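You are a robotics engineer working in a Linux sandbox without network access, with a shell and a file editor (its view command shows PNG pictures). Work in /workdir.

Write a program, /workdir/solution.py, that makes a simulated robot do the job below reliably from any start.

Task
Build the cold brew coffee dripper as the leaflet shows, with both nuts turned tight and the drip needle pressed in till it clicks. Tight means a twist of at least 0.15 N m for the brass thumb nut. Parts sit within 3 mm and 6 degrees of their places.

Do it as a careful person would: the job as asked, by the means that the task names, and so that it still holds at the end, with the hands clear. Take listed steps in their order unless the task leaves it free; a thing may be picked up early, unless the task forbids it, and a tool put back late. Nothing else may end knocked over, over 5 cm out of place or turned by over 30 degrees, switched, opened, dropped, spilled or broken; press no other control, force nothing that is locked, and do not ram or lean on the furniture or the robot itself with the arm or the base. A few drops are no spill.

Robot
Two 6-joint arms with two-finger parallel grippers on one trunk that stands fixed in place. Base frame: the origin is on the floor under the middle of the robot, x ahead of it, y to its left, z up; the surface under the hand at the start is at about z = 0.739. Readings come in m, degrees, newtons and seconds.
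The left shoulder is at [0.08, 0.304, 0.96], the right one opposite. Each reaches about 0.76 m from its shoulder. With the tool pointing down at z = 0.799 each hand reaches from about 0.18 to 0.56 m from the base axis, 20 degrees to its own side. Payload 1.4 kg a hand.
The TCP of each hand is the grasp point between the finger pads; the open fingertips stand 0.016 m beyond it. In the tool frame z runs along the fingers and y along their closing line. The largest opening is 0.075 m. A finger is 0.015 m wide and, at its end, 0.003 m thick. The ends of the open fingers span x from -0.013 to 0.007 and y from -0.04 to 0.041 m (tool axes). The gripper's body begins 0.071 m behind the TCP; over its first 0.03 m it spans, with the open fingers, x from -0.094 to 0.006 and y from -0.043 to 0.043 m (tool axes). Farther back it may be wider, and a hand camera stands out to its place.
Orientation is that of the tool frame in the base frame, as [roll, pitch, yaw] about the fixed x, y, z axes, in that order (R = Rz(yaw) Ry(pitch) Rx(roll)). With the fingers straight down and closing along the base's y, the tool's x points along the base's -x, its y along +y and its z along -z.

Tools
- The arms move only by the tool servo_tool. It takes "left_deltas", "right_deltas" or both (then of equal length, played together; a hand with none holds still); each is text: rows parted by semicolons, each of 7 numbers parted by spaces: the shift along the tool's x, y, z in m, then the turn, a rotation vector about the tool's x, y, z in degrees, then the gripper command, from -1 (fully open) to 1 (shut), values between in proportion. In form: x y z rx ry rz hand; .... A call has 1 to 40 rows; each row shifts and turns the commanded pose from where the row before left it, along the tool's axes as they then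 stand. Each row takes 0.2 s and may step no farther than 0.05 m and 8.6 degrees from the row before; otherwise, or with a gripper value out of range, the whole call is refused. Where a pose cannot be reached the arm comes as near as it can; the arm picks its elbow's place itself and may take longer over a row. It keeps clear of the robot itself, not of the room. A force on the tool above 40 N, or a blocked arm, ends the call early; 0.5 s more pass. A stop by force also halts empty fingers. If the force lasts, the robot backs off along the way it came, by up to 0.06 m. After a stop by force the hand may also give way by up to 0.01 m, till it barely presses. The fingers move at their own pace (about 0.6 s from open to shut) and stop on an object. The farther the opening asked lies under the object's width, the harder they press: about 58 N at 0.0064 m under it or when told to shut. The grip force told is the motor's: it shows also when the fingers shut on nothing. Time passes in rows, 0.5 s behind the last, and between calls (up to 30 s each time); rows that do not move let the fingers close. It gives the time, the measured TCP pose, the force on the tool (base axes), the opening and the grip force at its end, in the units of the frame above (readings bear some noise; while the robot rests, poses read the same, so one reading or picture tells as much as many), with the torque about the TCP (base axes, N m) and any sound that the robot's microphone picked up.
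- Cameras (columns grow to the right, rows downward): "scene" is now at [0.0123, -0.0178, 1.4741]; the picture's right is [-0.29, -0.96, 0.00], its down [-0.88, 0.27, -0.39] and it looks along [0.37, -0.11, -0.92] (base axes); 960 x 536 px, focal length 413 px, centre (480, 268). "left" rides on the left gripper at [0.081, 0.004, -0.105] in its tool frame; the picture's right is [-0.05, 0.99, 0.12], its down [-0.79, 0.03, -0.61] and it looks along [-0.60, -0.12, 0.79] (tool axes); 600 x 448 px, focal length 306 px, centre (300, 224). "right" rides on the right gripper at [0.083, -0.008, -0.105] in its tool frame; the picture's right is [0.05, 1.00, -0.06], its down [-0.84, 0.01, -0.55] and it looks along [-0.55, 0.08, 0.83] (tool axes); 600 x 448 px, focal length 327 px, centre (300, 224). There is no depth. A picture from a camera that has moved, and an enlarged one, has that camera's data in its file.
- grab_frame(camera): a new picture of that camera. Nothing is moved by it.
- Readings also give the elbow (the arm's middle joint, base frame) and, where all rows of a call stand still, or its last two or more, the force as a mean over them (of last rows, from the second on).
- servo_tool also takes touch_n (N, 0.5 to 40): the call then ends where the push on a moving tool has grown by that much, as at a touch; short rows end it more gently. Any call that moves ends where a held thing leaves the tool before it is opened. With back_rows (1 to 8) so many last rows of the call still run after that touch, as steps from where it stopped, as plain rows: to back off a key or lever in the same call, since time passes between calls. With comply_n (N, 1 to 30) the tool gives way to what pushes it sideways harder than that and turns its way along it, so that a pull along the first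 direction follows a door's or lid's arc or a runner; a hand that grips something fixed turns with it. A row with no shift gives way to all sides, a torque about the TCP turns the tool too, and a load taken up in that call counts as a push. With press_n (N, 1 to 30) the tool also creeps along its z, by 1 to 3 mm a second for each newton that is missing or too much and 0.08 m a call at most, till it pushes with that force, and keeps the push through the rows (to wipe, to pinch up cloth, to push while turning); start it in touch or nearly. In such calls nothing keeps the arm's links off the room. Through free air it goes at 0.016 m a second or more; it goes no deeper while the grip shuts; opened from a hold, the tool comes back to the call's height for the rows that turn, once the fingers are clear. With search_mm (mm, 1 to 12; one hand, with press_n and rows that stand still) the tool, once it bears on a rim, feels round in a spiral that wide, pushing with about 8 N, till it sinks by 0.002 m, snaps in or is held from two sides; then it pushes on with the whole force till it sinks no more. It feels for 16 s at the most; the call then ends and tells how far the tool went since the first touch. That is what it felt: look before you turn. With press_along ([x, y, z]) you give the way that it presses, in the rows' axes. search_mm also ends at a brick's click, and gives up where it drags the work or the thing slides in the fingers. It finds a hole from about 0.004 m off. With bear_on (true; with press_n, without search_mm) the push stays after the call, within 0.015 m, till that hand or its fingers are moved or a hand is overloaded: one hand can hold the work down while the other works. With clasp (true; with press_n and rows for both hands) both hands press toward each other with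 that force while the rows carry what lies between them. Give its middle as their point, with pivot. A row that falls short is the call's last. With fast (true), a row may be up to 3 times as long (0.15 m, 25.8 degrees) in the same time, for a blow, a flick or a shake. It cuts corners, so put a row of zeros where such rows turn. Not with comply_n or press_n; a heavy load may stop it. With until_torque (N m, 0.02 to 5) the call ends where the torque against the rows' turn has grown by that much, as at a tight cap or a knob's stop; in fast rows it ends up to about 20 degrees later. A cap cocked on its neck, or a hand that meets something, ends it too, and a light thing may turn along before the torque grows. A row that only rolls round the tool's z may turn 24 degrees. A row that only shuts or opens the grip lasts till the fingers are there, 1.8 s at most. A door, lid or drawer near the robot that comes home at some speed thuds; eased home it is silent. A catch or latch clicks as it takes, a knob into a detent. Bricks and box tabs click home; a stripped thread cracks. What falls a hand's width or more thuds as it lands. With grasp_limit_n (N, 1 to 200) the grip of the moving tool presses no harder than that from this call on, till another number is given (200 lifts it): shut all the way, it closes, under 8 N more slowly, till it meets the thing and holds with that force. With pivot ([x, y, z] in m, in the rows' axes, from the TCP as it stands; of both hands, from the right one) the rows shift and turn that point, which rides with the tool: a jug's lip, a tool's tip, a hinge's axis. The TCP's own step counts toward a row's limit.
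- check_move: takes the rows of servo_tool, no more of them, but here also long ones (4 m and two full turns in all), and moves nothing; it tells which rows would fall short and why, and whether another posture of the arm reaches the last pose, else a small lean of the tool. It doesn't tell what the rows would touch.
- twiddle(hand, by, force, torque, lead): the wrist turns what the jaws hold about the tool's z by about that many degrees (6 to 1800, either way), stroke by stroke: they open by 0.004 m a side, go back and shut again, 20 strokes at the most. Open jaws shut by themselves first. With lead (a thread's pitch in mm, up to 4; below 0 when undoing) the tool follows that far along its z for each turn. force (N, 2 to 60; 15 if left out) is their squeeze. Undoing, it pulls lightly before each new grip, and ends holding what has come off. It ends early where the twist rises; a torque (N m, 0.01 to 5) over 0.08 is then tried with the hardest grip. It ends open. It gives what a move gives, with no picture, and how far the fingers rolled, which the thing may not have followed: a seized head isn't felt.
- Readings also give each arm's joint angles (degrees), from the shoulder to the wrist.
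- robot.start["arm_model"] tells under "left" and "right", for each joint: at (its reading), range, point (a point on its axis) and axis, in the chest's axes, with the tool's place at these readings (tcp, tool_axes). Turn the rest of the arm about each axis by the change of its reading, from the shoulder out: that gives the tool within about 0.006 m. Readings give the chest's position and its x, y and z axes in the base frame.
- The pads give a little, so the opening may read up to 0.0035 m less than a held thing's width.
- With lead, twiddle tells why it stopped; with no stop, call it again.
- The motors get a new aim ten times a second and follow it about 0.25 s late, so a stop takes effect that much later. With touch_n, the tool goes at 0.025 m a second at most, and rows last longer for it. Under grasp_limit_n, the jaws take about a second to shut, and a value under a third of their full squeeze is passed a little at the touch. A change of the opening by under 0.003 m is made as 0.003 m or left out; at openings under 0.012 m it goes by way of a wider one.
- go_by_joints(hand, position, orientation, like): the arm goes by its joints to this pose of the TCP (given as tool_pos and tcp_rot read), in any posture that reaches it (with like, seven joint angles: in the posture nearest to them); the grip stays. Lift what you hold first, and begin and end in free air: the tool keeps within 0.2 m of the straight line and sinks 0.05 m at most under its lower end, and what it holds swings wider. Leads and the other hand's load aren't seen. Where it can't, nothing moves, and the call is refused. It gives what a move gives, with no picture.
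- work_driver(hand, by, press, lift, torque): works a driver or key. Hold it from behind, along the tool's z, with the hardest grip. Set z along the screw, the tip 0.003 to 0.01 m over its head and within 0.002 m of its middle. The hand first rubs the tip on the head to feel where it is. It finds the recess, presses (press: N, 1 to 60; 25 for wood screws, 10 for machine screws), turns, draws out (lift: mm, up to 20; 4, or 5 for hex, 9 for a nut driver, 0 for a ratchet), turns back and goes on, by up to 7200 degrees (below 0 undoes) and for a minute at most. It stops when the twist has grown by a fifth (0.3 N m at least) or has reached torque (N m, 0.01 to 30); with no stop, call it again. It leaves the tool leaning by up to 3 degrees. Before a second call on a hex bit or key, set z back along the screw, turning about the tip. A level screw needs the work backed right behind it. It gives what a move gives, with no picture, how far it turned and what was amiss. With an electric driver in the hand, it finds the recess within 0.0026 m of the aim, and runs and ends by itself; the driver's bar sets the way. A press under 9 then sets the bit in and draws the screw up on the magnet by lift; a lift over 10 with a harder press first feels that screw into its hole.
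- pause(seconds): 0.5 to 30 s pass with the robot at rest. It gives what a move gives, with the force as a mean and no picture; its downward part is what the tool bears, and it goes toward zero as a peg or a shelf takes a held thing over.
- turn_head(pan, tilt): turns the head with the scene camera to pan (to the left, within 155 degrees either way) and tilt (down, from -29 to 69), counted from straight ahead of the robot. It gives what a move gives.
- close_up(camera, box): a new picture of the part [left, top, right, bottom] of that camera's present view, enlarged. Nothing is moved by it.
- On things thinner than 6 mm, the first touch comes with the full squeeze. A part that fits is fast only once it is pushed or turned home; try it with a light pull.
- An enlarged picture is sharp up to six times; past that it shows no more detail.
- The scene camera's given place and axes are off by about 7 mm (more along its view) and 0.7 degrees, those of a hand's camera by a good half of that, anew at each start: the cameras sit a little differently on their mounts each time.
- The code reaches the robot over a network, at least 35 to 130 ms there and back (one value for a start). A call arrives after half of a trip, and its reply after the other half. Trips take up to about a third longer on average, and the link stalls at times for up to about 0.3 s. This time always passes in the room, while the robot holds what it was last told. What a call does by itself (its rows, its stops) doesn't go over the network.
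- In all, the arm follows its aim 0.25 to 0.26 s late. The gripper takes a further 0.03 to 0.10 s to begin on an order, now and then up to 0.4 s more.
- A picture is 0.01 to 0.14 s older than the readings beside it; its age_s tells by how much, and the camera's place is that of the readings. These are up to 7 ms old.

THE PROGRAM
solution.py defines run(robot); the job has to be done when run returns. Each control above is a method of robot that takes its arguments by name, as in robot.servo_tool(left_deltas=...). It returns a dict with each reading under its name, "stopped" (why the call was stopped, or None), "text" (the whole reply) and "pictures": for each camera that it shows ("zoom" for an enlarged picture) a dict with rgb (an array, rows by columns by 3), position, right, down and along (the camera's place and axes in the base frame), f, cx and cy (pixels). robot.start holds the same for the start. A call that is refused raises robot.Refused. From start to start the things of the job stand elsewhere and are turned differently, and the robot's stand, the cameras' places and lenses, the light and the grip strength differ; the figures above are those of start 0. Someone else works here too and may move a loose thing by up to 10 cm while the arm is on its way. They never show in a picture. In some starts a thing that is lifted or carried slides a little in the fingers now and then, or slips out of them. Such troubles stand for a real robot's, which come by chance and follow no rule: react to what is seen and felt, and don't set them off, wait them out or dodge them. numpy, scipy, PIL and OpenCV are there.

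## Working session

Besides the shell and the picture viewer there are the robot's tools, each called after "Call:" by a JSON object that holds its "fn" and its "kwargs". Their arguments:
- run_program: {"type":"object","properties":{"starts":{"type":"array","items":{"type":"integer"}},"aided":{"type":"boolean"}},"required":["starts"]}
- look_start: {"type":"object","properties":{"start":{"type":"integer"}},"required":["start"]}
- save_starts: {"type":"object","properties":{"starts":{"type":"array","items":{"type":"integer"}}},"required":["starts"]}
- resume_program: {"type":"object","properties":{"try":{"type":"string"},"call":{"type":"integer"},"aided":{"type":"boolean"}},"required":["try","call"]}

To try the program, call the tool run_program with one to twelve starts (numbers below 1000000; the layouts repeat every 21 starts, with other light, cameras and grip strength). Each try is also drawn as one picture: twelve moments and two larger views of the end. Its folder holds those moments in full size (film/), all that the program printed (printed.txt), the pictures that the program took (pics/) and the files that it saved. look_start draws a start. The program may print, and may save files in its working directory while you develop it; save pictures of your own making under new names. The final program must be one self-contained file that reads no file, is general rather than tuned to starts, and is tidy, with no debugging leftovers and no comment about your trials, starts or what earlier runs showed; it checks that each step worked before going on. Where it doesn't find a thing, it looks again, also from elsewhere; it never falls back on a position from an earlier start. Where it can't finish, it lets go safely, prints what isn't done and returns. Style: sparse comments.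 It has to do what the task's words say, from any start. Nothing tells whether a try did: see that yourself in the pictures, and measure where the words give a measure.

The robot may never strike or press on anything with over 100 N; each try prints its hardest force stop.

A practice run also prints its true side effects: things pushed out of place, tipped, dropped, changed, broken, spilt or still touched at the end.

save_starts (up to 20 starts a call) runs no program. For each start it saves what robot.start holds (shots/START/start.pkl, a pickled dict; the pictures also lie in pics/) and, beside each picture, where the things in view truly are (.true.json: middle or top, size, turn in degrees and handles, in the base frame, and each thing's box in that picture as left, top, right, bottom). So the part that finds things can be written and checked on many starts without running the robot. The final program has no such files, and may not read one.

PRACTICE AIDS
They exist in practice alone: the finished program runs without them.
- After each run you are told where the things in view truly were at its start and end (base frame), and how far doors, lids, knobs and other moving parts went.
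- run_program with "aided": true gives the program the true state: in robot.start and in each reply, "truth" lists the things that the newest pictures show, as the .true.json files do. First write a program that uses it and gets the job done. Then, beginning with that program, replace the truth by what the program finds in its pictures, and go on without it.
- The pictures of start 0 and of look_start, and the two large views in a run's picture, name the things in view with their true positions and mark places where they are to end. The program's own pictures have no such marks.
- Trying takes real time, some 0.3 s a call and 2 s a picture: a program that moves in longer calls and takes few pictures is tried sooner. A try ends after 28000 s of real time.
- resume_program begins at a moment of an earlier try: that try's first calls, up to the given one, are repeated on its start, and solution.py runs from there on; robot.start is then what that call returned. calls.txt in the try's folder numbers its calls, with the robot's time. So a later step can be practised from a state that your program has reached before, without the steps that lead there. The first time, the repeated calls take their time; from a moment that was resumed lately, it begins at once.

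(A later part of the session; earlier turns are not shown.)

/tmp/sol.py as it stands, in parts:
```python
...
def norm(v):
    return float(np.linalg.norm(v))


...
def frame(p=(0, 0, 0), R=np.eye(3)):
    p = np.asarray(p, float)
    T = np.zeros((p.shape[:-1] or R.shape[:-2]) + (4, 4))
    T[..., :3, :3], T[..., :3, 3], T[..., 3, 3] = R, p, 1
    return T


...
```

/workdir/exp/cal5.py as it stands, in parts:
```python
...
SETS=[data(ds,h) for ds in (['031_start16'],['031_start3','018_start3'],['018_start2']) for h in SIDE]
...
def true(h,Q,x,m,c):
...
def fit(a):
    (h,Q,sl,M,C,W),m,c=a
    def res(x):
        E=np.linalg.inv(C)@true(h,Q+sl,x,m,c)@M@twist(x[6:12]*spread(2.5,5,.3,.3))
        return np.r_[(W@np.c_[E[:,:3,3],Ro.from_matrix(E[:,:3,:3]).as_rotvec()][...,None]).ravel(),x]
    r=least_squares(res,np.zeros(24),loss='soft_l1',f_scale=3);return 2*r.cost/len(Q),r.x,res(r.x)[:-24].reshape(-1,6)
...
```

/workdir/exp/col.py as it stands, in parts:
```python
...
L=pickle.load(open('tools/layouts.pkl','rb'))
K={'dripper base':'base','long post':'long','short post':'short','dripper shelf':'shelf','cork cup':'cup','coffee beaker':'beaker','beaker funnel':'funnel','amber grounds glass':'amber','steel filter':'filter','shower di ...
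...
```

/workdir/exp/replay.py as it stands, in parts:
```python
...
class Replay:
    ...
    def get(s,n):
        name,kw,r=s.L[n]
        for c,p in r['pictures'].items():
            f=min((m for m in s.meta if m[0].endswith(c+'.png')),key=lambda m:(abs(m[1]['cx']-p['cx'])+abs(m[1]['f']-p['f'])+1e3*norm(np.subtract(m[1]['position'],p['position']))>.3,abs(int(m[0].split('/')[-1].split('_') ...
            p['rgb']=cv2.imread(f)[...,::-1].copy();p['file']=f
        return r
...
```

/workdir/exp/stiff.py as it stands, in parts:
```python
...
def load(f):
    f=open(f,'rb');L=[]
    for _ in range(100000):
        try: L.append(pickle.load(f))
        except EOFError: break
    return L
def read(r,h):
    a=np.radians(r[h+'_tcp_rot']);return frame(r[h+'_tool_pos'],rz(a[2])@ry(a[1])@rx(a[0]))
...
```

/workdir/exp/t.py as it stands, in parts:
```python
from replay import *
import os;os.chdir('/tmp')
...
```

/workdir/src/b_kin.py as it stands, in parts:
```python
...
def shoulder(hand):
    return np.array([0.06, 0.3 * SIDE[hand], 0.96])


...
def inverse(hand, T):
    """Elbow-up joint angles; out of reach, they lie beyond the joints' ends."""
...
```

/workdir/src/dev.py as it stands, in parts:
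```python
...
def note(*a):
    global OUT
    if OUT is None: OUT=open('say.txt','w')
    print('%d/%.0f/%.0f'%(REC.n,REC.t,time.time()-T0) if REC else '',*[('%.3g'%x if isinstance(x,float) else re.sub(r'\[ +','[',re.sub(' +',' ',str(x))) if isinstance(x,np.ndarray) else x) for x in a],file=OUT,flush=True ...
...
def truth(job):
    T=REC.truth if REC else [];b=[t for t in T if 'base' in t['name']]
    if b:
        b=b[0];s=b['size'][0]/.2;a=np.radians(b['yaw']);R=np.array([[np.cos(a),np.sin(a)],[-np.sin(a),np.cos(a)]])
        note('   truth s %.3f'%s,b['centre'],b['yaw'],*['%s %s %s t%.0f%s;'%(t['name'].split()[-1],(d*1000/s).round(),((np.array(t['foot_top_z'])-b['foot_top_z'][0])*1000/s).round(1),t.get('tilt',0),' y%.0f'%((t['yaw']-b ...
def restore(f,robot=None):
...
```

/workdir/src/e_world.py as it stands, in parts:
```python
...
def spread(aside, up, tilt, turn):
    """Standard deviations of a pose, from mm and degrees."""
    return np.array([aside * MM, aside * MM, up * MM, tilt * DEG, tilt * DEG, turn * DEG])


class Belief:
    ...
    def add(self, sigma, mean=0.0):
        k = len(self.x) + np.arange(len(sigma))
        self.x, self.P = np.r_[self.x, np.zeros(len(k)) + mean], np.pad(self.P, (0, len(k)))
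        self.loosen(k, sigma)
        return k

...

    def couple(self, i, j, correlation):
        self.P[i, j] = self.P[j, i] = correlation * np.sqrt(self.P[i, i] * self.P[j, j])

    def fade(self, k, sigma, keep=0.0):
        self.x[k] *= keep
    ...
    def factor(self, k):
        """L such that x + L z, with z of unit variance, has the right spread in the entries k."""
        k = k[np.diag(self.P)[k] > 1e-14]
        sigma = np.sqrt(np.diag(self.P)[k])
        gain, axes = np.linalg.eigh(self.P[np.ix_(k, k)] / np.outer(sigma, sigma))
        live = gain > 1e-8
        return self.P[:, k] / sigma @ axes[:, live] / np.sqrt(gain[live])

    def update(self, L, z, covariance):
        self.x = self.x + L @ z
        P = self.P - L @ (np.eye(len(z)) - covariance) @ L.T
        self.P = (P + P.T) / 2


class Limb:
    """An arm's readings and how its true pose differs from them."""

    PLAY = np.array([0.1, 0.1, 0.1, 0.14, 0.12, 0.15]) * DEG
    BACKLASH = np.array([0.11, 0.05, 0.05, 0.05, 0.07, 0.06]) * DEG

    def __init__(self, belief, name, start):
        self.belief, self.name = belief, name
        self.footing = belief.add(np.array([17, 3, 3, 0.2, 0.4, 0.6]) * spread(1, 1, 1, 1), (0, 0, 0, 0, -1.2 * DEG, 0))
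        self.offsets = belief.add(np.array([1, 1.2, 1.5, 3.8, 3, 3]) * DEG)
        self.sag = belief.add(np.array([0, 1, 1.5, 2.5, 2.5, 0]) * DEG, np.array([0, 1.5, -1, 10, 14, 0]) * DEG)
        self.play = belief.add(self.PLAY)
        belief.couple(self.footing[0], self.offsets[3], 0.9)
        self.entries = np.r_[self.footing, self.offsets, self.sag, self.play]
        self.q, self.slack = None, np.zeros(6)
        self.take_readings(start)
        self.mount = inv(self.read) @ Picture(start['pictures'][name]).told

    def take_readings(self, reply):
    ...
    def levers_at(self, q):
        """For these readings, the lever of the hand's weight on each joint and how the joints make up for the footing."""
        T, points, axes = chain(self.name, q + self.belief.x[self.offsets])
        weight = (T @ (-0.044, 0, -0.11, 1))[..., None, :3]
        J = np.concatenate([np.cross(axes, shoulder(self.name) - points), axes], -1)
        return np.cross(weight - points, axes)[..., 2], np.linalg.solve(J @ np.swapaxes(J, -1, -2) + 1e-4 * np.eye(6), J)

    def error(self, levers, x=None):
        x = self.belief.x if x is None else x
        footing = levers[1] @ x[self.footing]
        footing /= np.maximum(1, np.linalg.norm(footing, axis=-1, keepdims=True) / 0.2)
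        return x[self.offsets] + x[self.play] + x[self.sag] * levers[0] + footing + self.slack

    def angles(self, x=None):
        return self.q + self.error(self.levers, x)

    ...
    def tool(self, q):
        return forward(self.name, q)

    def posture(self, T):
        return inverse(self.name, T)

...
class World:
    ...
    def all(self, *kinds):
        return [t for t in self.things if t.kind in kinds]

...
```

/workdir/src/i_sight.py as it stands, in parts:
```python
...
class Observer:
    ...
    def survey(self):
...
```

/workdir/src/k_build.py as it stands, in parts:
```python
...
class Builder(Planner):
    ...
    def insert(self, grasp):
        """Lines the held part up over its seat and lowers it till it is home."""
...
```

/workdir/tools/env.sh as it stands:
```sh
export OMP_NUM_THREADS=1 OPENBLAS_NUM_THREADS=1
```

View /workdir/runs/033_start220/film.png

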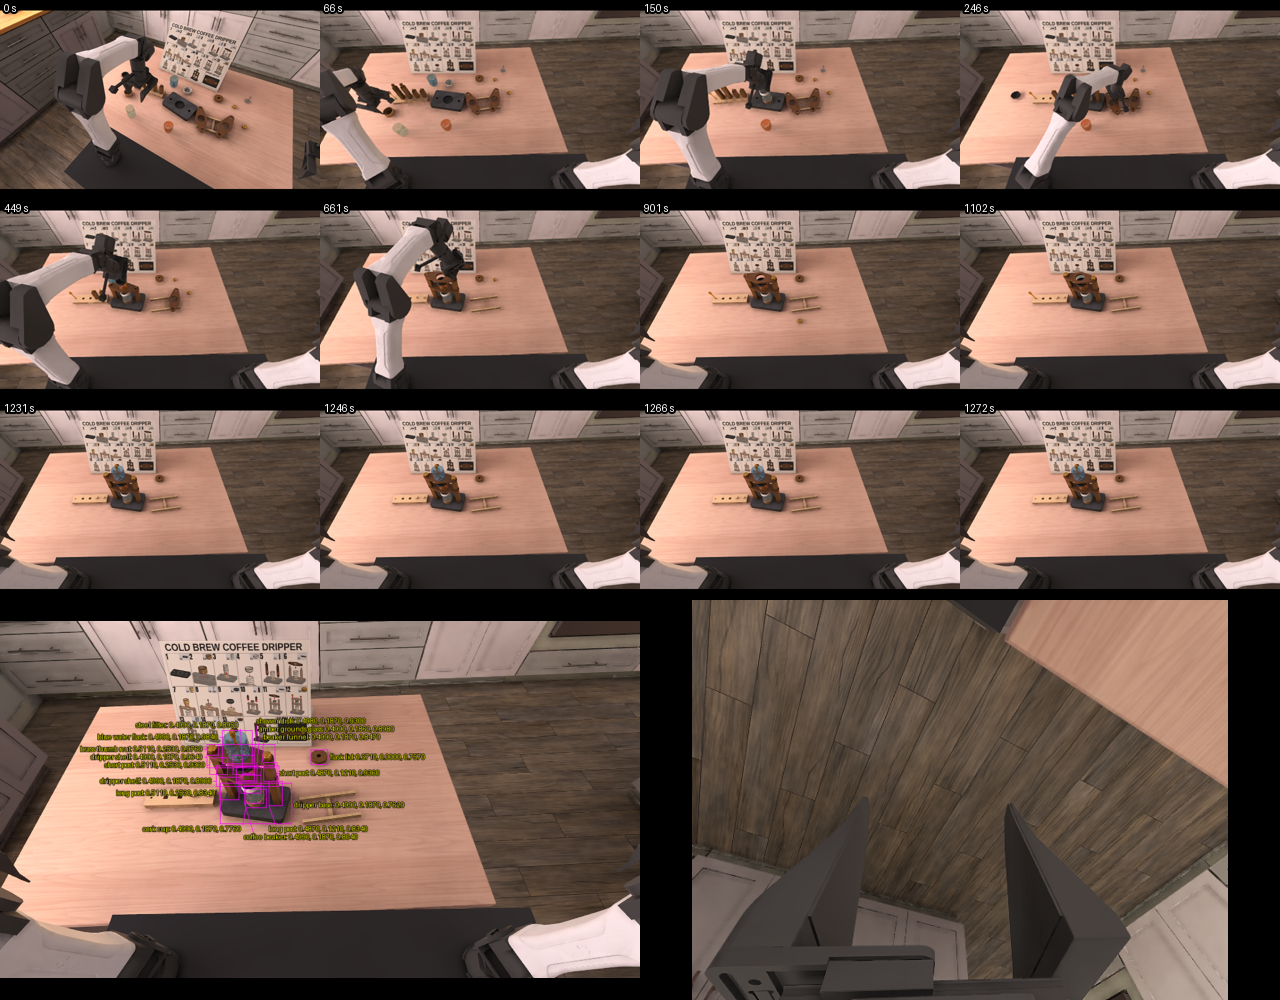

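```bash
cd /workdir && . tools/env.sh && cat exp/why.py && cat exp/res.py && cat > exp/cmp.py <<'E'
import sys; sys.path[:0]=['/workdir/exp','/workdir/tools','/workdir/src']
import pickle,glob,dev
from k_build import *
from col import K
def log(d):
    f=open(d+'/log.pkl','rb');L=[]
    while True:
        try: L.append(pickle.load(f))
        except Exception: return L
if __name__=='__main__':
  d='runs/'+sys.argv[1];L=log(d)
  for n in sys.argv[2:]:
    job=dev.restore(f'{d}/state_{n}.pkl');w=job.world
    T=[r[3]['truth'] for r in L[:int(n)+1] if r[3].get('truth') and 'scene' in str(r[2])][-1]
    print('state',n,'s %.4f table %.4f'%(w.scale,w.table),'sd',np.sqrt(np.diag(w.belief.P)[:2]).round(4))
    for t in T:
        if t['name'] in K and K[t['name']] not in('long','short'):
            c=[x for x in w.all(K[t['name']]) if not x.lost and x.parent is None]
            if c:
                x=min(c,key=lambda x:norm(x.middle-t['centre']));print('  ',x.kind,t['centre'],((x.middle-t['centre'])*1000).round())
    for a in job.arms:
        x=w.belief.x;print(a.name,'foot',x[a.footing]/spread(1,1,1,1),'off',x[a.offsets]/DEG,'sag',x[a.sag]/DEG,'mount',x[w.mounts[a.name]]/spread(1,1,1,1))
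    print('scene',x[w.mounts['scene']]/spread(1,1,1,1))
E
ls runs/033_start220/*.pkl | head -30; python exp/cmp.py 033_start220 29 719;  python exp/cmp.py 033_start226 29 210
```

```text
import sys; sys.path[:0]=['/workdir/exp']
from mock import *
def why(j,t,without=(),top=8):
    w=j.world;T=t.pose();H,_=styles(t.kind,w.scale);rows=[]
    for arm in j.arms:
        room=Room(w,arm,[t,*without],True);things=[x for x in w.known([t,*without]) if not x.held]
        for k,h in enumerate(H):
            for a in np.arange(-90,91,5):
                tool=T@frame(R=rz(bearing(arm.name,T[:3,3])-yaw_of(T)+a*DEG))@h;q=arm.posture(tool);lw=arm.leeway(q)/DEG
                if lw<-.3: continue
                b=arm.balls(q,min(OPEN,GRIPS[t.kind][0]*MM*w.scale+.016));g=room.gaps(b);i=g.argmin();ot=(b[:,2]-b[:,3]-w.table)
                who=min(things,key=lambda x:room.only(x,x.pose()).gaps(b[i:i+1])[0]).kind
                rows.append((min(lw,room.clearance(q,.07)/MM),arm.name,round(np.arccos(-h[2,2])/DEG),k%2,a,'leeway %.1f'%lw,(q/DEG).round(),'gap %.1f ball %d/%d %s'%(g.min()/MM,i,len(b),who),'table %.1f ball %d'%(ot.min()/MM,ot.argmin())))
    for r in sorted(rows,key=lambda r:-r[0])[:top]: print(*r[1:])
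if __name__=='__main__':
    j=Mock(int(sys.argv[1]));why(j,j.world.one(sys.argv[2]),j.world.all(*sys.argv[3:]));print(FINGER_BALLS,len(hand_balls(0)))
import sys; sys.path.insert(0,'/workdir/src')
from k_build import *
import dev, traceback
def resume(robot,f,n=None):
    robot=dev.Rec(robot);job=dev.restore('/workdir/runs/'+f+'.pkl',robot)
    if n:
        robot.n=n
        for a in job.arms: a.take_readings(robot.start);a.opening=a.gap
        for a in job.arms: a.stay(robot.start)
    return job
def steps(job,count):
    try:
        for _ in range(count): job.do_step()
        job.stand_back();dev.final(job)
    except Exception: note(traceback.format_exc());print(traceback.format_exc()[-600:])
runs/033_start220/log.pkl
runs/033_start220/state_106.pkl
runs/033_start220/state_136.pkl
runs/033_start220/state_161.pkl
runs/033_start220/state_187.pkl
runs/033_start220/state_213.pkl
runs/033_start220/state_288.pkl
runs/033_start220/state_29.pkl
runs/033_start220/state_311.pkl
runs/033_start220/state_335.pkl
runs/033_start220/state_357.pkl
runs/033_start220/state_382.pkl
runs/033_start220/state_524.pkl
runs/033_start220/state_53.pkl
runs/033_start220/state_641.pkl
runs/033_start220/state_689.pkl
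runs/033_start220/state_719.pkl
runs/033_start220/state_79.pkl
state 29 s 0.9498 table 0.7255 sd [0. 0.]
   base [0.499, 0.187, 0.762] [ 15.  10. -24.]
   shelf [0.474, 0.042, 0.771] [ 14.   7. -24.]
   shelf [0.495, -0.088, 0.771] [ 16.   4. -24.]
   cup [0.426, 0.514, 0.765] [ 12.  19. -24.]
   beaker [0.309, 0.403, 0.789] [  9.  15. -23.]
   funnel [0.632, 0.194, 0.761] [ 18.  11. -25.]
   amber [0.332, 0.174, 0.779] [ 10.  10. -24.]
   filter [0.744, -0.163, 0.773] [ 21.   2. -24.]
   dish [0.55, 0.64, 0.758] [ 15.  22. -24.]
   flask [0.634, 0.295, 0.786] [ 18.  13. -24.]
   lid [0.671, 0.0, 0.757] [ 20.   6. -24.]
   nut [0.659, -0.102, 0.757] [ 21.   3. -24.]
left foot [ 8.33  8.25 -3.45  0.16 -1.46  0.07] off [-0.7   1.52  2.54 -1.88  2.18 -3.37] sag [ 0.    1.03  0.31  7.49 15.02  0.  ] mount [-0.75 -0.52 -1.19  0.19 -0.29 -0.41]
right foot [-2.45  0.17  0.97 -0.12 -1.6   0.08] off [ 0.21  2.14  1.87 -3.94 -1.16  2.33] sag [ 0.    1.34 -0.29  6.12 13.05  0.  ] mount [ 2.9  -2.73 -3.03  0.18  0.07 -0.13]
scene [-0.39 -0.26  3.63 -1.13 -0.26  0.89]
state 719 s 0.9332 table 0.7337 sd [0. 0.]
   base [0.499, 0.187, 0.762] [ 13.  10. -16.]
   lid [0.671, 0.0, 0.757] [ 14.  10. -16.]
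left foot [ 17.88   7.06 -14.45   0.16  -1.33  -0.19] off [-0.5   1.05 -0.38  1.44  2.18 -3.27] sag [ 0.    0.78  1.14  5.87 13.11  0.  ] mount [-0.76 -1.26 -0.58  0.16 -0.31 -0.44]
right foot [ 4.56  7.73 -4.14 -0.15 -1.44  0.16] off [ 0.43  2.    0.83 -2.1  -1.18  2.09] sag [ 0.    0.84 -1.61  8.13 13.3   0.  ] mount [ 3.04 -3.04 -2.99  0.06  0.07 -0.16]
scene [-5.71 -4.16 12.83 -1.22 -0.2   0.8 ]
state 29 s 1.0246 table 0.7267 sd [0. 0.]
   base [0.405, -0.024, 0.748] [12.  1. -8.]
   shelf [0.548, -0.179, 0.757] [16.  2. -9.]
   shelf [0.529, -0.289, 0.757] [18.  0. -9.]
   cup [0.781, 0.274, 0.751] [10. 12. -8.]
   beaker [0.342, 0.188, 0.778] [ 7.  3. -8.]
   funnel [0.605, -0.054, 0.747] [14.  5. -9.]
   amber [0.468, 0.299, 0.767] [ 5.  6. -8.]
   filter [0.34, -0.151, 0.76] [14. -2. -8.]
   dish [0.415, -0.38, 0.744] [18. -3. -8.]
   flask [0.291, 0.306, 0.774] [ 3.  3. -8.]
   lid [0.486, 0.2, 0.743] [ 7.  5. -8.]
   nut [0.619, -0.42, 0.743] [21.  1. -8.]
left foot [20.4  -1.21 -1.4   0.17 -1.56 -0.92] off [0.94 1.92 0.99 3.26 2.38 0.11] sag [ 0.    0.02 -0.28  5.97 14.28  0.  ] mount [ 0.21  1.3   7.06 -0.06  0.32  0.1 ]
right foot [ 9.36 -8.79 -2.74 -0.09 -0.67  0.24] off [ 0.67 -0.01  0.42 -1.55 -0.01 -1.79] sag [ 0.    1.6  -0.77  4.73 13.36  0.  ] mount [ 2.92  0.34  8.31  0.26 -0.12  0.03]
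scene [ 1.44 -0.42  1.07 -0.32 -0.51  0.01]
state 210 s 1.0187 table 0.7324 sd [0. 0.]
   base [0.405, -0.024, 0.748] [11.  2. -2.]
   shelf [0.548, -0.179, 0.757] [14.  4. -3.]
   shelf [0.405, -0.024, 0.888] [ 157. -151. -134.]
   amber [0.468, 0.299, 0.767] [ 4.  4. -3.]
   filter [0.34, -0.151, 0.76] [14.  0. -2.]
   dish [0.415, -0.38, 0.744] [17.  1. -3.]
   flask [0.291, 0.306, 0.774] [ 3.  1. -3.]
   lid [0.486, 0.2, 0.743] [ 6.  5. -3.]
   nut [0.619, -0.42, 0.743] [19.  6. -2.]
left foot [23.19 -3.59 -4.39  0.2  -1.46 -0.9 ] off [ 1.02  1.17  0.38  4.73  2.35 -0.04] sag [ 0.    0.99 -1.41  3.52 11.71  0.  ] mount [ 0.52  1.44  7.56 -0.09  0.37  0.09]
right foot [10.13 -5.86 -0.43  0.02 -0.82  0.29] off [ 0.79  0.14  0.4  -1.57 -0.01 -1.94] sag [ 0.    1.22 -0.39  3.62 14.44  0.  ] mount [ 2.91  0.48  8.51  0.27 -0.17 -0.09]
scene [ 1.42 -2.62  2.83 -0.34 -0.57 -0.06]
```

```bash
cd /workdir && cat exp/cal5.py exp/replay.py; cat exp/cal4.py | head -60; cat src/d_fit.py | sed -n 1,220p
```

```text
import sys; sys.path[:0]=['/workdir/exp','/workdir/src']
from e_world import *
import pickle
from scipy.optimize import least_squares
from scipy.spatial.transform import Rotation as Ro
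np.set_printoptions(precision=2,suppress=True,linewidth=220)
def data(ds,h):
    D=[o for d in ds for o in pickle.load(open(f'/workdir/runs/{d}/cams.pkl','rb')) if o[1]==h and o[6][0]>.7]
    Q=np.array([o[2] for o in D]);sl=-np.sign(np.diff(Q,axis=0,prepend=Q[:1]))*Limb.BACKLASH
    sl=np.array([o[7] if len(o)>7 else s for o,s in zip(D,sl)])
    return h,Q,sl,np.array([o[3] for o in D]),np.array([o[4] for o in D]),np.array([np.linalg.cholesky(np.linalg.inv(np.linalg.inv(o[5])+np.diag(spread(.5,.5,.1,.1)**2))).T for o in D])
SETS=[data(ds,h) for ds in (['031_start16'],['031_start3','018_start3'],['018_start2']) for h in SIDE]
def jac(h,q):
    T,p,a=chain(h,q);return T,np.concatenate([np.cross(a,T[:,None,:3,3]-p),a],-1).transpose(0,2,1)
def levers(h,q):
    T,p,a=chain(h,q);r=(T@(-.044,0,-.11,1))[:,None,:3]-p
    return a[...,1]*r[...,0]-a[...,0]*r[...,1]
def true(h,Q,x,m,c):
    S=frame(shoulder(h));xi=x[18:24]*spread(16,6,1,.5)
    d=x[:6]*3*DEG+x[12:18]*levers(h,Q)*8*DEG;q=Q+d
    if m=='exact': return S@twist(xi)@inv(S)@forward(h,q)
    if m[0]=='G':
        c,lam,at=c;p=q.copy()
        for _ in range(6 if at>0 else 1):
            T,J=jac(h,(q+at*(p-q)) if at>=0 else Q);v=np.c_[xi[:3]+np.cross(xi[3:],T[:,:3,3]-shoulder(h)),np.tile(xi[3:],(len(q),1))][...,None]
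            dq=(J.transpose(0,2,1)@np.linalg.solve(J@J.transpose(0,2,1)+lam**2*np.eye(6),v))[...,0]
            size=np.linalg.norm(dq,axis=1) if 'norm' in m else np.abs(dq).max(1)
            p=q+dq*(np.minimum(1,c*DEG/(size+1e-9)) if 'tanh' not in m else np.tanh(size/(c*DEG)+1e-9)/(size/(c*DEG)+1e-9))[:,None]
        return forward(h,p)
    if m[0]=='N':
        G=S@twist(xi)@inv(S)@forward(h,q);o=Q if 'tot' in m else q;p=(Q if 'fromR' in m else q).copy()
        def lim(dq): return dq*np.minimum(1,c*DEG/((np.abs(dq).max(1) if 'norm' not in m else np.linalg.norm(dq,axis=1))+1e-9))[:,None]
        for _ in range(int(m[1])):
            T,J=jac(h,p);v=np.c_[G[:,:3,3]-T[:,:3,3],Ro.from_matrix(G[:,:3,:3]@T[:,:3,:3].transpose(0,2,1)).as_rotvec()][...,None]
            p=p+(J.transpose(0,2,1)@np.linalg.solve(J@J.transpose(0,2,1)+(1e-4 if 'd' in m else 1e-8)*np.eye(6),v))[...,0]
            p=o+lim(p-o)
        return forward(h,p)
    if m[0]=='I':
        B=np.linalg.inv(S@twist(xi)@inv(S));p=q.copy()
        for _ in range(8):
            T,J=jac(h,p);G=B@T;v=np.c_[G[:,:3,3]-T[:,:3,3],Ro.from_matrix(G[:,:3,:3]@T[:,:3,:3].transpose(0,2,1)).as_rotvec()][...,None]
            dq=(J.transpose(0,2,1)@np.linalg.solve(J@J.transpose(0,2,1)+(1e-4 if 'd' in m else 1e-8)*np.eye(6),v))[...,0] if 'x' not in m else inverse(h,G)-p
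            p=q-dq*np.minimum(1,c*DEG/(np.abs(dq).max(1)+1e-9))[:,None]
        return forward(h,p)
    T,J=jac(h,Q if 'R' in m else q);v=np.c_[xi[:3]+np.cross(xi[3:],T[:,:3,3]-shoulder(h)),np.tile(xi[3:],(len(q),1))][...,None]
    if 'damp' in m: dq=(J.transpose(0,2,1)@np.linalg.solve(J@J.transpose(0,2,1)+c**2*np.eye(6),v))[...,0]
    else:
        dq=(J.transpose(0,2,1)@np.linalg.solve(J@J.transpose(0,2,1)+1e-8*np.eye(6),v))[...,0]
        size=np.abs(dq).max(1) if 'max' in m else np.linalg.norm(dq,axis=1)
        dq*=np.minimum(1,c*DEG/(size+1e-9))[:,None]
    return forward(h,q+dq)
def fit(a):
    (h,Q,sl,M,C,W),m,c=a
    def res(x):
        E=np.linalg.inv(C)@true(h,Q+sl,x,m,c)@M@twist(x[6:12]*spread(2.5,5,.3,.3))
        return np.r_[(W@np.c_[E[:,:3,3],Ro.from_matrix(E[:,:3,:3]).as_rotvec()][...,None]).ravel(),x]
    r=least_squares(res,np.zeros(24),loss='soft_l1',f_scale=3);return 2*r.cost/len(Q),r.x,res(r.x)[:-24].reshape(-1,6)
if __name__=='__main__':
  from multiprocessing import Pool
  with Pool(2) as P:
    for m,c in eval(sys.argv[1]):
        R=P.map(fit,[(s,m,c) for s in SETS]);print(m,c,np.array([r[0] for r in R]),'%.1f'%sum(r[0] for r in R),flush=True)
        if len(sys.argv)>2:
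            for _,x,_ in R: print('   off',x[:6]*3,'sag',x[13:17]*8,'base',x[18:24]*(16,16,6,1,1,.5))
"""Replays a run's log to the program (no robot): valid while the program asks the same calls."""
import sys; sys.path.insert(0,'/workdir/src')
from k_build import *
import dev,pickle,glob,json
class End(BaseException): pass
class Replay:
    class Refused(Exception): pass
    def __init__(s,d,n,stop):
        s.L={};s.n=n;s.stop=stop;f=open(d+'/log.pkl','rb')
        files=[p for p in sorted(glob.glob(d+'/pics/*.png'),key=lambda p:int(p.split('/')[-1].split('_')[0]))]
        s.meta=[(p,json.load(open(p[:-3]+'json'))) for p in files]
        while True:
            try: n,name,kw,r=pickle.load(f)
            except EOFError: break
            s.L[n]=(name,kw,r)
    def get(s,n):
        name,kw,r=s.L[n]
        for c,p in r['pictures'].items():
            f=min((m for m in s.meta if m[0].endswith(c+'.png')),key=lambda m:(abs(m[1]['cx']-p['cx'])+abs(m[1]['f']-p['f'])+1e3*norm(np.subtract(m[1]['position'],p['position']))>.3,abs(int(m[0].split('/')[-1].split('_')[0])-n*1.2)))[0]
            p['rgb']=cv2.imread(f)[...,::-1].copy();p['file']=f
        return r
    def __getattr__(s,name):
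        def call(**kw):
            s.n+=1
            if s.n>s.stop: raise End
            assert s.L[s.n][0]==name,(s.n,name,s.L[s.n][0])
            return s.get(s.n)
        return call
def upto(d,n,stop):
    dev.OUT=sys.stdout;dev.checkpoint=lambda j:None
    job=dev.restore(f'{d}/state_{n}.pkl',Replay(d,n,stop))
    try:
        for _ in range(17): job.do_step()
    except End: pass
    return job
import sys; sys.path[:0]=['/workdir/exp','/workdir/src']
from e_world import *
import pickle
from scipy.optimize import least_squares
np.set_printoptions(precision=2,suppress=True,linewidth=220)
def levers(h,q,c=(-0.044,0,-0.11)):
    T,points,axes=chain(h,q);arm=apply(T,c)-points
    return axes[:,1]*arm[:,0]-axes[:,0]*arm[:,1]
im=np.full((4*220,6*260,3),255,'u1');row=0
for d in sys.argv[1:]:
  out=pickle.load(open(d+'/cams.pkl','rb'))
  for h in SIDE:
    D=[o for o in out if o[1]==h and o[6][0]>.7];G=np.array([levers(h,o[2]) for o in D]);Q=np.array([o[2] for o in D])
    Wt=[np.linalg.cholesky(np.linalg.inv(np.linalg.inv(o[5])+np.diag(spread(.5,.5,.1,.1)**2))).T for o in D]
    def res(x,raw=False):
        r=[];S=frame(shoulder(h));W=S@twist(x[18:24]*spread(16,6,1,.5))@inv(S)
        for o,g,wt in zip(D,G,Wt):
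            q=o[2];M=o[3]@twist(x[6:12]*spread(2.5,5,.3,.3))
            C=W@forward(h,q+x[:6]*3*DEG+x[12:18]*g*8*DEG)@M
            E=inv(o[4])@C;e=np.r_[E[:3,3],rotvec(E[:3,:3])]
            r.append((inverse(h,inv(W)@o[4]@inv(M))-q)/DEG-x[:6]*3 if raw else wt@e)
        return np.array(r) if raw else np.r_[np.concatenate(r),x]
    x=least_squares(res,np.zeros(24),loss='soft_l1',f_scale=3).x;R=res(x,True)
    print(h,'off',x[:6]*3,'sag',x[12:18]*8,'base',x[18:24]*(16,16,6,1,1,.5),'sd',(R-G*x[12:18]*8).std(0),'pitch sd',(R-G*x[12:18]*8)[:,1:4].sum(1).std(),'dir',np.mean(np.sign(np.diff(Q,axis=0))*(R-G*x[12:18]*8)[1:],0))
    for j in range(6):
        X=G[:,j] if j in (1,2,3) else Q[:,j]
        cv2.rectangle(im,(260*j,220*row),(260*j+259,220*row+219),(0,0,0))
        for a,b in zip((X-X.min())/np.ptp(X),R[:,j]-R[:,j].mean()): cv2.circle(im,(int(260*j+10+240*a),int(220*row+110-b*90)),2,(0,0,255),-1)
    row+=1
cv2.imwrite('pics/m.png',im)
from c_body import *


# ---------------------------------------------------------------- fitting shapes to pictures

OPPONENT = np.array([[0.3, 0.5, 0.2], [0.9, -0.9, 0.0], [0.35, 0.35, -0.7]], np.float32)


def sample(image, uv):
    uv = uv.astype(np.float32)
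    return cv2.remap(image, uv[..., 0], uv[..., 1], cv2.INTER_LINEAR, borderMode=cv2.BORDER_REPLICATE)


def edge_strength(slope, light):
    contrast = (slope / (0.8 + 0.012 * light)) ** 2
    return contrast / (1 + contrast)


class Picture:
    def __init__(self, data, camera=None):
        self.camera = camera
        self.rgb = np.asarray(data['rgb'], np.uint8)
        self.f = float(data['f'])
        self.centre = np.array([data['cx'], data['cy']]) - 0.5
        self.size = np.array(self.rgb.shape[1::-1])
        U, _, V = np.linalg.svd(np.c_[data['right'], data['down'], data['along']])
        self.told = frame(data['position'], U @ V)

    def project(self, P):
        return self.centre + self.f * P[..., :2] / np.maximum(P[..., 2:], 1e-4)

    def ray(self, uv):
        xy = (np.asarray(uv, float) - self.centre) / self.f
        return np.concatenate([xy, np.ones(xy.shape[:-1] + (1,))], -1)

    def shows(self, P, border=3):
        uv = self.project(P)
        return (P[..., 2] > 0.01) & np.all((uv > border) & (uv < self.size - 1 - border), -1)

    @cached_property
    def tones(self):
        return cv2.GaussianBlur(cv2.transform(self.rgb.astype(np.float32), OPPONENT), (0, 0), 0.6)

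    @cached_property
    def hues(self):
        """Logarithms of brightness, redness and blueness at half size."""
        small = cv2.pyrDown(self.rgb).astype(np.float32)
        return cv2.transform(np.log(small + 8), np.array([[1 / 3, 1 / 3, 1 / 3], [1, -1, 0], [0, -1, 1]]))

    @cached_property
    def pyramid(self):
        """Edge strength in eight directions, max-pooled to five resolutions."""
        gx = cv2.Sobel(self.tones, -1, 1, 0, scale=0.125)
        gy = cv2.Sobel(self.tones, -1, 0, 1, scale=0.125)
        add = np.ones((1, 3))
        a = cv2.GaussianBlur(cv2.transform(gx * gx - gy * gy, add), (0, 0), 1.0)
        b = cv2.GaussianBlur(cv2.transform(2 * gx * gy, add), (0, 0), 1.0)
        power, angle = cv2.cartToPolar(a, b)
        crest = power / (cv2.dilate(power, np.ones((3, 3))) + 1e-6)
        strength = edge_strength(0.7 * np.sqrt(power), cv2.blur(self.tones[..., 0], (7, 7))) * crest
        layers, levels = [], []
        for k in range(8):
            off = np.abs(np.abs(angle - np.float32(k * np.pi / 4)) - np.float32(np.pi))
            layers.append((255 * strength * np.clip((off - 2.1) / 0.5, 0, 1)).astype(np.uint8))
        for _ in range(5):
            levels.append(np.array([cv2.GaussianBlur(m, (3, 3), 0.7) for m in layers]))
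            layers = [cv2.dilate(m, np.ones((3, 3)))[::2, ::2] for m in layers]
        return levels

    def strength(self, uv, normal, level):
        """Edge strength, from 0 to 1, across the normals at these pixels."""
        maps = self.pyramid[level]
        way = np.round(np.arctan2(normal[..., 1], normal[..., 0]) * 8 / np.pi).astype(int) % 8
        cell = (uv / 2 ** level + 0.5).astype(np.int32)
        u, v = np.clip(cell[..., 0], 0, maps.shape[2] - 1), np.clip(cell[..., 1], 0, maps.shape[1] - 1)
        return maps[way, v, u] * np.float32(1 / 255)

    def crossings(self, uv, normal, reach):
        """Offsets and strengths of the edges that cross each normal."""
        steps = np.arange(-reach - 2, reach + 3)
        line = uv[:, None] + steps[:, None] * normal[:, None]
        along = normal[:, None, ::-1] * (1, -1)
        tones = sum(sample(self.tones, line + k * along) for k in (-3, -1.5, 0, 1.5, 3)) / 5
        slope = np.linalg.norm(tones[:, 2:] - tones[:, :-2], axis=2) / 2
        left, mid, right = slope[:, :-2], slope[:, 1:-1], slope[:, 2:]
        peak = (mid > left) & (mid >= right)
        fine = np.where(peak, 0.5 * (right - left) / (np.abs(2 * mid - left - right) + 1e-6), 0)
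        return steps[2:-2] + fine, edge_strength(mid, tones[:, 2:-2, 0]) * peak


def stitch(whole, tiles):
    """One picture out of enlarged parts of the whole view, with that view's exposure."""
    f = tiles[0]['f']
    corners = [-f / t['f'] * np.array([t['cx'], t['cy']]) for t in tiles]
    origin = np.min(corners, 0)
    ends = [c - origin + f / t['f'] * np.array(t['rgb'].shape[1::-1]) for t, c in zip(tiles, corners)]
    rgb = np.zeros((*np.max(ends, 0).astype(int)[::-1], 3), np.uint8)
    for t, corner in zip(tiles, corners):
        part, shrink = np.asarray(t['rgb'], np.uint8), whole['f'] / t['f']
        u, v = np.maximum(corner * whole['f'] / f + (whole['cx'], whole['cy']), 0).round().astype(int)
        same = whole['rgb'][v:v + round(part.shape[0] * shrink), u:u + round(part.shape[1] * shrink)]
        part = cv2.transform(part, np.diag(same.mean((0, 1)) / part.mean((0, 1))))
        cv2.warpAffine(part, np.c_[f / t['f'] * np.eye(2), corner - origin], rgb.shape[1::-1],
                       rgb, cv2.INTER_CUBIC, cv2.BORDER_TRANSPARENT)
    return dict(tiles[0], rgb=rgb, cx=-origin[0], cy=-origin[1])


def unhidden(P, blockers):
    """Which points the camera sees past the blockers, each a shape and the transform from the camera into it."""
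    seen = np.ones(len(P), bool)
    for shape, back in blockers:
        if seen.any():
            seen[seen] = ~shape.hides(apply(back, P[seen]), back[:3, 3])
    return seen


class Trace:
    """The visible edge points of one shape in one picture."""

    def __init__(self, picture, view, index, shape, A, blockers):
        self.picture, self.view, self.index = picture, view, index
        edges = shape.edges(np.linalg.inv(A)[:3, 3])
        edges = edges[picture.shows(apply(A, edges[:, :3]))]
        self.edges = edges[unhidden(apply(A, edges[:, :3]), blockers)]
        self.points = np.c_[self.edges[:, :3], np.ones(len(self.edges))]
        self.support = np.zeros(len(self.edges))

    def place(self, A, slopes):
        P = self.points @ A[:3].T
        self.depth = np.maximum(P[:, 2], 0.01)
        self.uv = self.picture.project(P)
        along = unit(self.picture.project(P + 1e-4 * self.edges[:, 3:] @ A[:3, :3].T) - self.uv)
        self.normal = along[:, ::-1] * (1, -1)
        dP = np.einsum('kij,nj->nik', slopes[:, :3], self.points)
        z = self.depth[:, None, None]
        self.motion = self.picture.f * (dP[:, :2] - P[:, :2, None] * dP[:, 2:] / z) / z
        self.across = np.einsum('ni,nik->nk', self.normal, self.motion)


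class Fit:
    """Finds the parameters, each of unit variance about zero, that lay shapes' edges on those of pictures.

    views holds each picture with its blockers; model(x) gives for each the shapes' transforms into its camera.
    """

    def __init__(self, views, shapes, model, count):
        self.views, self.shapes, self.model, self.x = views, shapes, model, np.zeros(count)
        self.information = np.eye(count)
        self.slopes = (np.array([model(0.01 * e) for e in np.eye(count)]) - model(self.x)) * 100
        self.retrace()

    def retrace(self):
        self.traces = []
        for v, ((picture, blockers), places) in enumerate(zip(self.views, self.model(self.x))):
            blockers = list(zip(self.shapes, np.linalg.inv(places))) + blockers
            traces = [Trace(picture, v, k, shape, places[k], blockers) for k, shape in enumerate(self.shapes)]
            self.traces += [t for t in traces if len(t.edges) > 3]
        self.place()

    def place(self):
        places = self.model(self.x)
        for t in self.traces:
            t.place(places[t.view, t.index], self.slopes[:, t.view, t.index])

    def search(self, rng, swarm=700, repeats=2):
        """Coarse-to-fine random search within the prior; it is linear, so it is repeated after a long step."""
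        if not self.traces:
            return self
        thin = max(1, sum(len(t.uv) for t in self.traces) // 500)
        picks = [slice(None, None, min(thin, 1 + len(t.uv) // 60)) for t in self.traces]
        across = np.vstack([t.across[k] for t, k in zip(self.traces, picks)])
        gain, axes = np.linalg.eigh(across.T @ across / len(across))
        if gain.sum() < 1.5:
            return self
        top = int(np.clip(np.ceil(np.log2(np.sqrt(gain.sum()) / 3 + 1e-3)), 0, 4))
        X = 1.3 * rng.standard_normal((2 * swarm, len(self.x)))
        X[0] = self.x
        X = self.x + (X - self.x) @ (axes * (gain > 0.05)) @ axes.T
        for level in np.repeat(np.arange(top, -1, -1), 2):
            score = -0.004 * len(across) * np.sum(X ** 2, 1)
            moves = (X - self.x).astype(np.float32)
            for t, k in zip(self.traces, picks):
                uv = np.tensordot(moves, t.motion[k].astype(np.float32), (1, 2)) + t.uv[k].astype(np.float32)
                score += t.picture.strength(uv, t.normal[k], level).sum(1)
            best = X[np.argsort(-score)[:swarm // 14]]
            spread = 0.7 * (gain > 0.05) / np.sqrt(1 + np.maximum(gain, 0) / 4.0 ** level)
            X = np.repeat(best, 13, 0)
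            X = np.vstack([best, X + (rng.standard_normal(X.shape) * spread) @ axes.T])
        pixels, self.x = np.abs(across @ (best[0] - self.x)).mean(), best[0]
        self.retrace()
        return self.search(rng, swarm, repeats - 1) if repeats and pixels > 15 else self

    def refine(self, widths=(2.5, 1.8, 1.2, 0.9, 0.8)):
        """Gauss-Newton steps toward softly assigned edges, with a shrinking tolerance in pixels."""
        for width in widths:
            found = [t.picture.crossings(t.uv, t.normal, int(3 * width + 2)) for t in self.traces]
            step = np.zeros(len(self.x))
            for _ in range(4):
                H, g = np.eye(len(self.x)), -self.x
                for t, (offset, strength) in zip(self.traces, found):
                    miss = offset - (t.across @ step)[:, None]
                    near = strength * np.exp(-0.5 * (miss / width) ** 2)
                    total = near.sum(1) + 1e-9
                    aim = (near * offset).sum(1) / total
                    weight = total / (total + 0.25) / (1.0 + (0.4 * MM * t.picture.f / t.depth) ** 2)
                    H = H + t.across.T @ (weight[:, None] * t.across)
                    g = g + t.across.T @ (weight * aim)
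                    t.support = (strength * np.exp(-0.5 * (miss / 1.2) ** 2)).max(1)
                step = np.linalg.solve(H, g)
            self.x, self.information = self.x + step, H
            self.place()
        return self

    def support(self, index=None, view=None):
        """How much of the visible outline lies on edges, and how many points that is of."""
        parts = [t.support for t in self.traces if index in (None, t.index) and view in (None, t.view)]
        if not parts:
            return 0.0, 0
        points = np.concatenate(parts)
        return float(points.mean()), len(points)
```

```bash
cd /workdir && . tools/env.sh && cat exp/cal2.py | head -50; cat > exp/cal6.py <<'E'
from cal5 import *
R=[fit((s,'Gnorm',(11.46,.01,0))) for s in SETS]
for s,(c,x,_) in zip(SETS,R):
    h=s[0];print(h,'%.1f'%c,'off',x[:6]*3,'sag',x[13:17]*8,'base',x[18:24]*(16,16,6,1,1,.5))
for p in [(.3,.3,.85),(.4,.3,.85),(.5,.3,.85),(.4,.15,.85),(.4,0,.85),(.4,.3,.95),(.4,.3,.77),(.32,.3,.95),(.32,.2,.8)]:
    E=[]
    for s,(c,x,_) in zip(SETS,R):
        h=s[0];T=frame(np.array(p)*(1,SIDE[h],1),TOOL_DOWN);q=inverse(h,T)[None]
        E.append((true(h,q,x,'Gnorm',(11.46,.01,0))[0,:3,3]-T[:3,3])*1000)
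    print(p,*[e.round().astype(int) for e in E],np.mean(E,0),np.std(E,0))
E
cd exp && timeout 500 python cal6.py
```

```text
import sys; sys.path[:0]=['/workdir/exp','/workdir/tools','/workdir/src']
from lib0 import loadlog
from j_build import *
from col import K
import dev,glob,pickle
from PIL import Image
def truth_world(L,job):
    w=job.world;T=[t for t in L[0][3]['truth'] if t['name'] in K]
    b=T[0];old={t:t.pose() for t in w.known()};used=[]
    w.belief.fade(np.array([0,1]),np.array([.002,.0004]));w.belief.x[:2]=b['size'][0]/.2,b['foot_top_z'][0]
    for t in T:
        c=[x for x in w.all(K[t['name']]) if x not in used and x in old]
        if not c: continue
        x=min(c,key=lambda x:norm(old[x][:2,3]-t['centre'][:2]));used.append(x)
        yaw=yaw_of(old[x]);per=SYMMETRY.get(x.kind,0)
        if per: yaw+=wrap(t['yaw']*DEG-yaw,np.pi/2)
        x.lay(frame((*t['centre'][:2],t['foot_top_z'][0]),rz(yaw)),spread(.4,.3,0,.5))
    return w,used
def pic(r,cam): return Picture(dict(list(r['pictures'].values())[0],rgb=np.array(Image.open(r['file']).convert('RGB'))),cam)
def one(d):
    L=loadlog(d);job=dev.restore(sorted(glob.glob(d+'/state_*.pkl'),key=len)[0]);dev.OUT=open('/tmp/o.txt','w')
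    B0=job.base.position;w,used=truth_world(L,job);shift=job.base.position-B0;out=[]
    for n,name,kw,r in L:
        if 'left_tool_pos' in r:
            for a in job.arms: a.take_readings(r)
        if 'file' in r and kw['camera'] in SIDE:
            a=w.arms[kw['camera']];p=pic(r,a.name);C=shifted(w.camera(p),shift);back=inv(C)
            seen=[t for t in used if t.kind not in CLARITY and p.shows(apply(back,t.corners),5).any()]
            if not seen: continue
            P=np.array([t.place() for t in seen]);bl=w.blockers(p,seen);sig=spread(6,6,.7,.7)
            f=max([Fit([(p,bl)],[t.shape for t in seen],lambda z:np.array([inv(C@twist(z*sig))@P]),6).search(w.rng).refine() for _ in range(2)],key=Fit.support)
            C=C@twist(f.x*sig);f=Fit([(p,bl)],[t.shape for t in seen],lambda z:np.array([inv(C@twist(z*sig))@P]),6).refine()
            out.append((n,a.name,a.q,inv(a.read)@p.told,C@twist(f.x*sig),f.information/np.outer(sig,sig),f.support()))
    pickle.dump(out,open(d+'/cams.pkl','wb'));return np.array([o[6][0] for o in out])
if __name__=='__main__':
    from multiprocessing import Pool
    with Pool(2) as P: print(P.map(one,sys.argv[1:]))
left 9.1 off [ 0.17  0.39  1.23  3.79  2.16 -0.33] sag [ 1.37  0.68  0.65 -0.8 ] base [21.83 -3.58 -1.57  0.32 -1.24 -0.85]
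right 5.4 off [-0.56 -0.01  0.34 -1.51 -0.2  -1.75] sag [ 0.85  0.18  6.02 -0.84] base [-6.28 -1.8   2.86  0.06 -0.56  0.7 ]
left 9.1 off [-0.24  0.37  1.03 -5.64 -1.15 -1.93] sag [ 0.81 -1.73  9.49 14.74] base [-21.27   1.83   5.06   0.1   -1.13   0.4 ]
right 6.2 off [ 0.25  0.2   1.47  2.74 -1.13  0.04] sag [ 1.41 -2.58  7.89 11.97] base [14.45  1.56 -2.44 -0.09 -1.21  0.21]
left 5.1 off [ 0.55  0.72  0.16 -0.56 -1.99 -4.08] sag [ 1.08  0.53  5.46 11.67] base [-2.31  0.   -0.07  0.14 -1.49  0.01]
right 7.2 off [-1.18  0.38  0.54  4.81  0.32  3.29] sag [ 1.61 -0.78 10.4  13.87] base [21.8   3.   -4.13 -0.11 -1.25  1.  ]
(0.3, 0.3, 0.85) [-2  0  0] [-2  0  2] [-1  1  1] [-2  0  0] [-1  0  1] [0 1 1] [-1.15  0.31  0.86] [0.74 0.52 0.63]
(0.4, 0.3, 0.85) [-2 -1  0] [-2  0  2] [-1  1  2] [-1  1  0] [-1  1  1] [0 1 1] [-1.2   0.44  1.03] [0.6  0.64 0.66]
(0.5, 0.3, 0.85) [-7  0 -3] [-1  0  2] [ 4  0 -1] [-1  2  0] [-1  2  1] [-6 -2 -1] [-2.28  0.38 -0.37] [3.67 1.21 1.41]
(0.4, 0.15, 0.85) [ 0  9 -2] [-2  1  2] [-3 -5  1] [ 0 -6 -1] [-1  2  1] [ 1 -9  0] [-0.72 -1.26  0.04] [1.4  5.91 1.43]
(0.4, 0, 0.85) [ 1 16 -7] [-3  2  1] [ -4 -10  -1] [  2 -10  -4] [-1  3 -2] [  2 -17  -4] [-0.35 -2.55 -2.69] [ 2.23 10.89  2.66]
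(0.4, 0.3, 0.95) [-1 -1 -1] [-2  0  2] [0 1 1] [-1  1  0] [-1  1  1] [0 1 1] [-0.78  0.31  0.69] [0.44 0.83 0.88]
(0.4, 0.3, 0.77) [-3  0  1] [-2  0  2] [-1  1  2] [-2  1  1] [0 1 1] [-1  1  1] [-1.51  0.55  1.54] [0.86 0.53 0.48]
(0.32, 0.3, 0.95) [-1  0 -1] [-2  0  2] [0 1 1] [-1  0  0] [-1  0  1] [0 1 1] [-0.76  0.2   0.6 ] [0.58 0.6  0.83]
(0.32, 0.2, 0.8) [0 9 0] [-2  1  2] [-3 -4  2] [-1 -6  0] [-1  1  1] [ 1 -7  1] [-0.99 -1.04  0.81] [1.21 5.7  0.92]
```

```bash
cd /workdir && . tools/env.sh && cat tools/ed.py && python - <<'E'
import sys; sys.path.insert(0,'tools')
s=open('src/e_world.py').read()
s=s.replace('''    def couple(self, i, j, correlation):
        self.P[i, j] = self.P[j, i] = correlation * np.sqrt(self.P[i, i] * self.P[j, j])

''','')
s=s.replace('''        self.P = (P + P.T) / 2
''','''        self.P = (P + P.T) / 2

    def impose(self, k, misses):
        """Takes in that misses(x), which depends on the entries k, is zero with unit variance."""
        L, now = self.factor(k), misses(self.x)
        slopes = np.array([misses(self.x + 0.01 * way) - now for way in L.T]) * 100
        covariance = np.linalg.inv(np.eye(len(slopes)) + slopes @ slopes.T)
        self.update(L, -covariance @ slopes @ now, covariance)
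''')
s=s.replace("self.footing = belief.add(np.array([17, 3, 3, 0.2, 0.4, 0.6]) * spread(1, 1, 1, 1), (0, 0, 0, 0, -1.2 * DEG, 0))","self.footing = belief.add(np.array([40, 6, 8, 0.3, 0.6, 1]) * spread(1, 1, 1, 1), (0, 0, 0, 0, -1.2 * DEG, 0))")
s=s.replace("self.offsets = belief.add(np.array([1, 1.2, 1.5, 3.8, 3, 3]) * DEG)","self.offsets = belief.add(np.array([1, 0.8, 1, 4.2, 3, 3]) * DEG)")
s=s.replace("self.sag = belief.add(np.array([0, 1, 1.5, 2.5, 2.5, 0]) * DEG, np.array([0, 1.5, -1, 10, 14, 0]) * DEG)","self.sag = belief.add(np.array([0, 0.6, 1.3, 2.5, 2, 0]) * DEG, np.array([0, 1.2, -0.6, 7, 13, 0]) * DEG)")
s=s.replace("        belief.couple(self.footing[0], self.offsets[3], 0.9)\n","")
s=s.replace('''        self.take_readings(start)
        self.mount''','''        self.take_readings(start)
        belief.impose(self.entries, lambda x: self.error_ahead(x).ravel() / (2 * MM))
        self.mount''')
s=s.replace('''    def angles(self, x=None):
''','''    def error_ahead(self, x):
        """How far the TCP is misread straight ahead of the shoulder, where the readings are calibrated."""
        T = frame([(ahead, shoulder(self.name)[1], z) for ahead in (0.3, 0.4) for z in (0.78, 0.96)], TOOL_DOWN)
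        q = self.posture(T)
        return (self.tool(q + self.error(self.levers_at(q), x)) - T)[:, :3, 3]

    def angles(self, x=None):
''')
open('src/e_world.py','w').write(s)
E
cat > exp/svr.py <<'E'
"""Replays surveys of aided runs and compares with the truth."""
from replay import *
from col import K
def one(d):
    R=Replay('/workdir/runs/'+d,0,60);R.start=R.get(0);dev.OUT=open('/tmp/sv_%s.txt'%d,'w');dev.sighted=lambda j,p,t,tried,fit:note('sight',[round(r[0],2) for r in tried],'z2 %.0f'%(fit.x@fit.x))
    job=Builder(R)
    try: job.survey()
    except (End,AssertionError) as e: print(d,'ended',repr(e))
    w=job.world;T=[R.L[n][2]['truth'] for n in range(12) if R.L[n][2].get('truth')][-1];E=[]
    for t in T:
        if t['name'] in K and K[t['name']] not in('long','short'):
            c=[x for x in w.all(K[t['name']]) if not x.lost]
            if c: E.append(min([(x.middle-t['centre'])*1000 for x in c],key=norm))
    x=w.belief.x
    return '%s s %.3f/%.3f+-%.3f table %.1f+-%.1f err %s sd %s scene %s lost %s'%(d,w.scale,T[0]['size'][0]/.2,w.belief.P[0,0]**.5,(w.table-T[0]['foot_top_z'][0])/MM,w.belief.P[1,1]**.5/MM,np.mean(E,0),np.std(E,0),x[w.mounts['scene']]/spread(1,1,1,1),[t.kind for t in w.things if t.lost])+''.join('\n    %s foot %s off %s sag %s ahead %s'%(a.name[0],x[a.footing]/spread(1,1,1,1),x[a.offsets]/DEG,x[a.sag][1:5]/DEG,a.error_ahead(x).mean(0)/MM) for a in job.arms)
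if __name__=='__main__':
    from multiprocessing import Pool
    with Pool(2) as P: print(*P.map(one,sys.argv[1:]),sep='\n')
E
cd exp && sed -i "s#^from replay import#import sys; sys.path[:0]=['/workdir/exp','/workdir/tools']\nfrom replay import#" svr.py && timeout 300 python svr.py 033_start220 033_start226; grep sight /tmp/sv_033_start22?.txt
```

```text
def sub(f,*pairs):
    f='/workdir/'+f;s=open(f).read()
    for a,b in pairs:
        assert s.count(a)==1,(f,a,s.count(a))
        s=s.replace(a,b)
    open(f,'w').write(s)
def cut(f,a,b,new):
    """replace from marker a up to (not including) marker b; b=None -> end"""
    f='/workdir/'+f;s=open(f).read();assert s.count(a)==1,(f,a,s.count(a));i=s.index(a);j=len(s) if b is None else s.index(b,i+1)
    open(f,'w').write(s[:i]+new+s[j:])Traceback (most recent call last):
  File "/workdir/exp/svr.py", line 4, in <module>
    from col import K
  File "/workdir/exp/col.py", line 3, in <module>
    L=pickle.load(open('tools/layouts.pkl','rb'))
                  ~~~~^^^^^^^^^^^^^^^^^^^^^^^^^^
FileNotFoundError: [Errno 2] No such file or directory: 'tools/layouts.pkl'
grep: /tmp/sv_033_start22?.txt: No such file or directory
```

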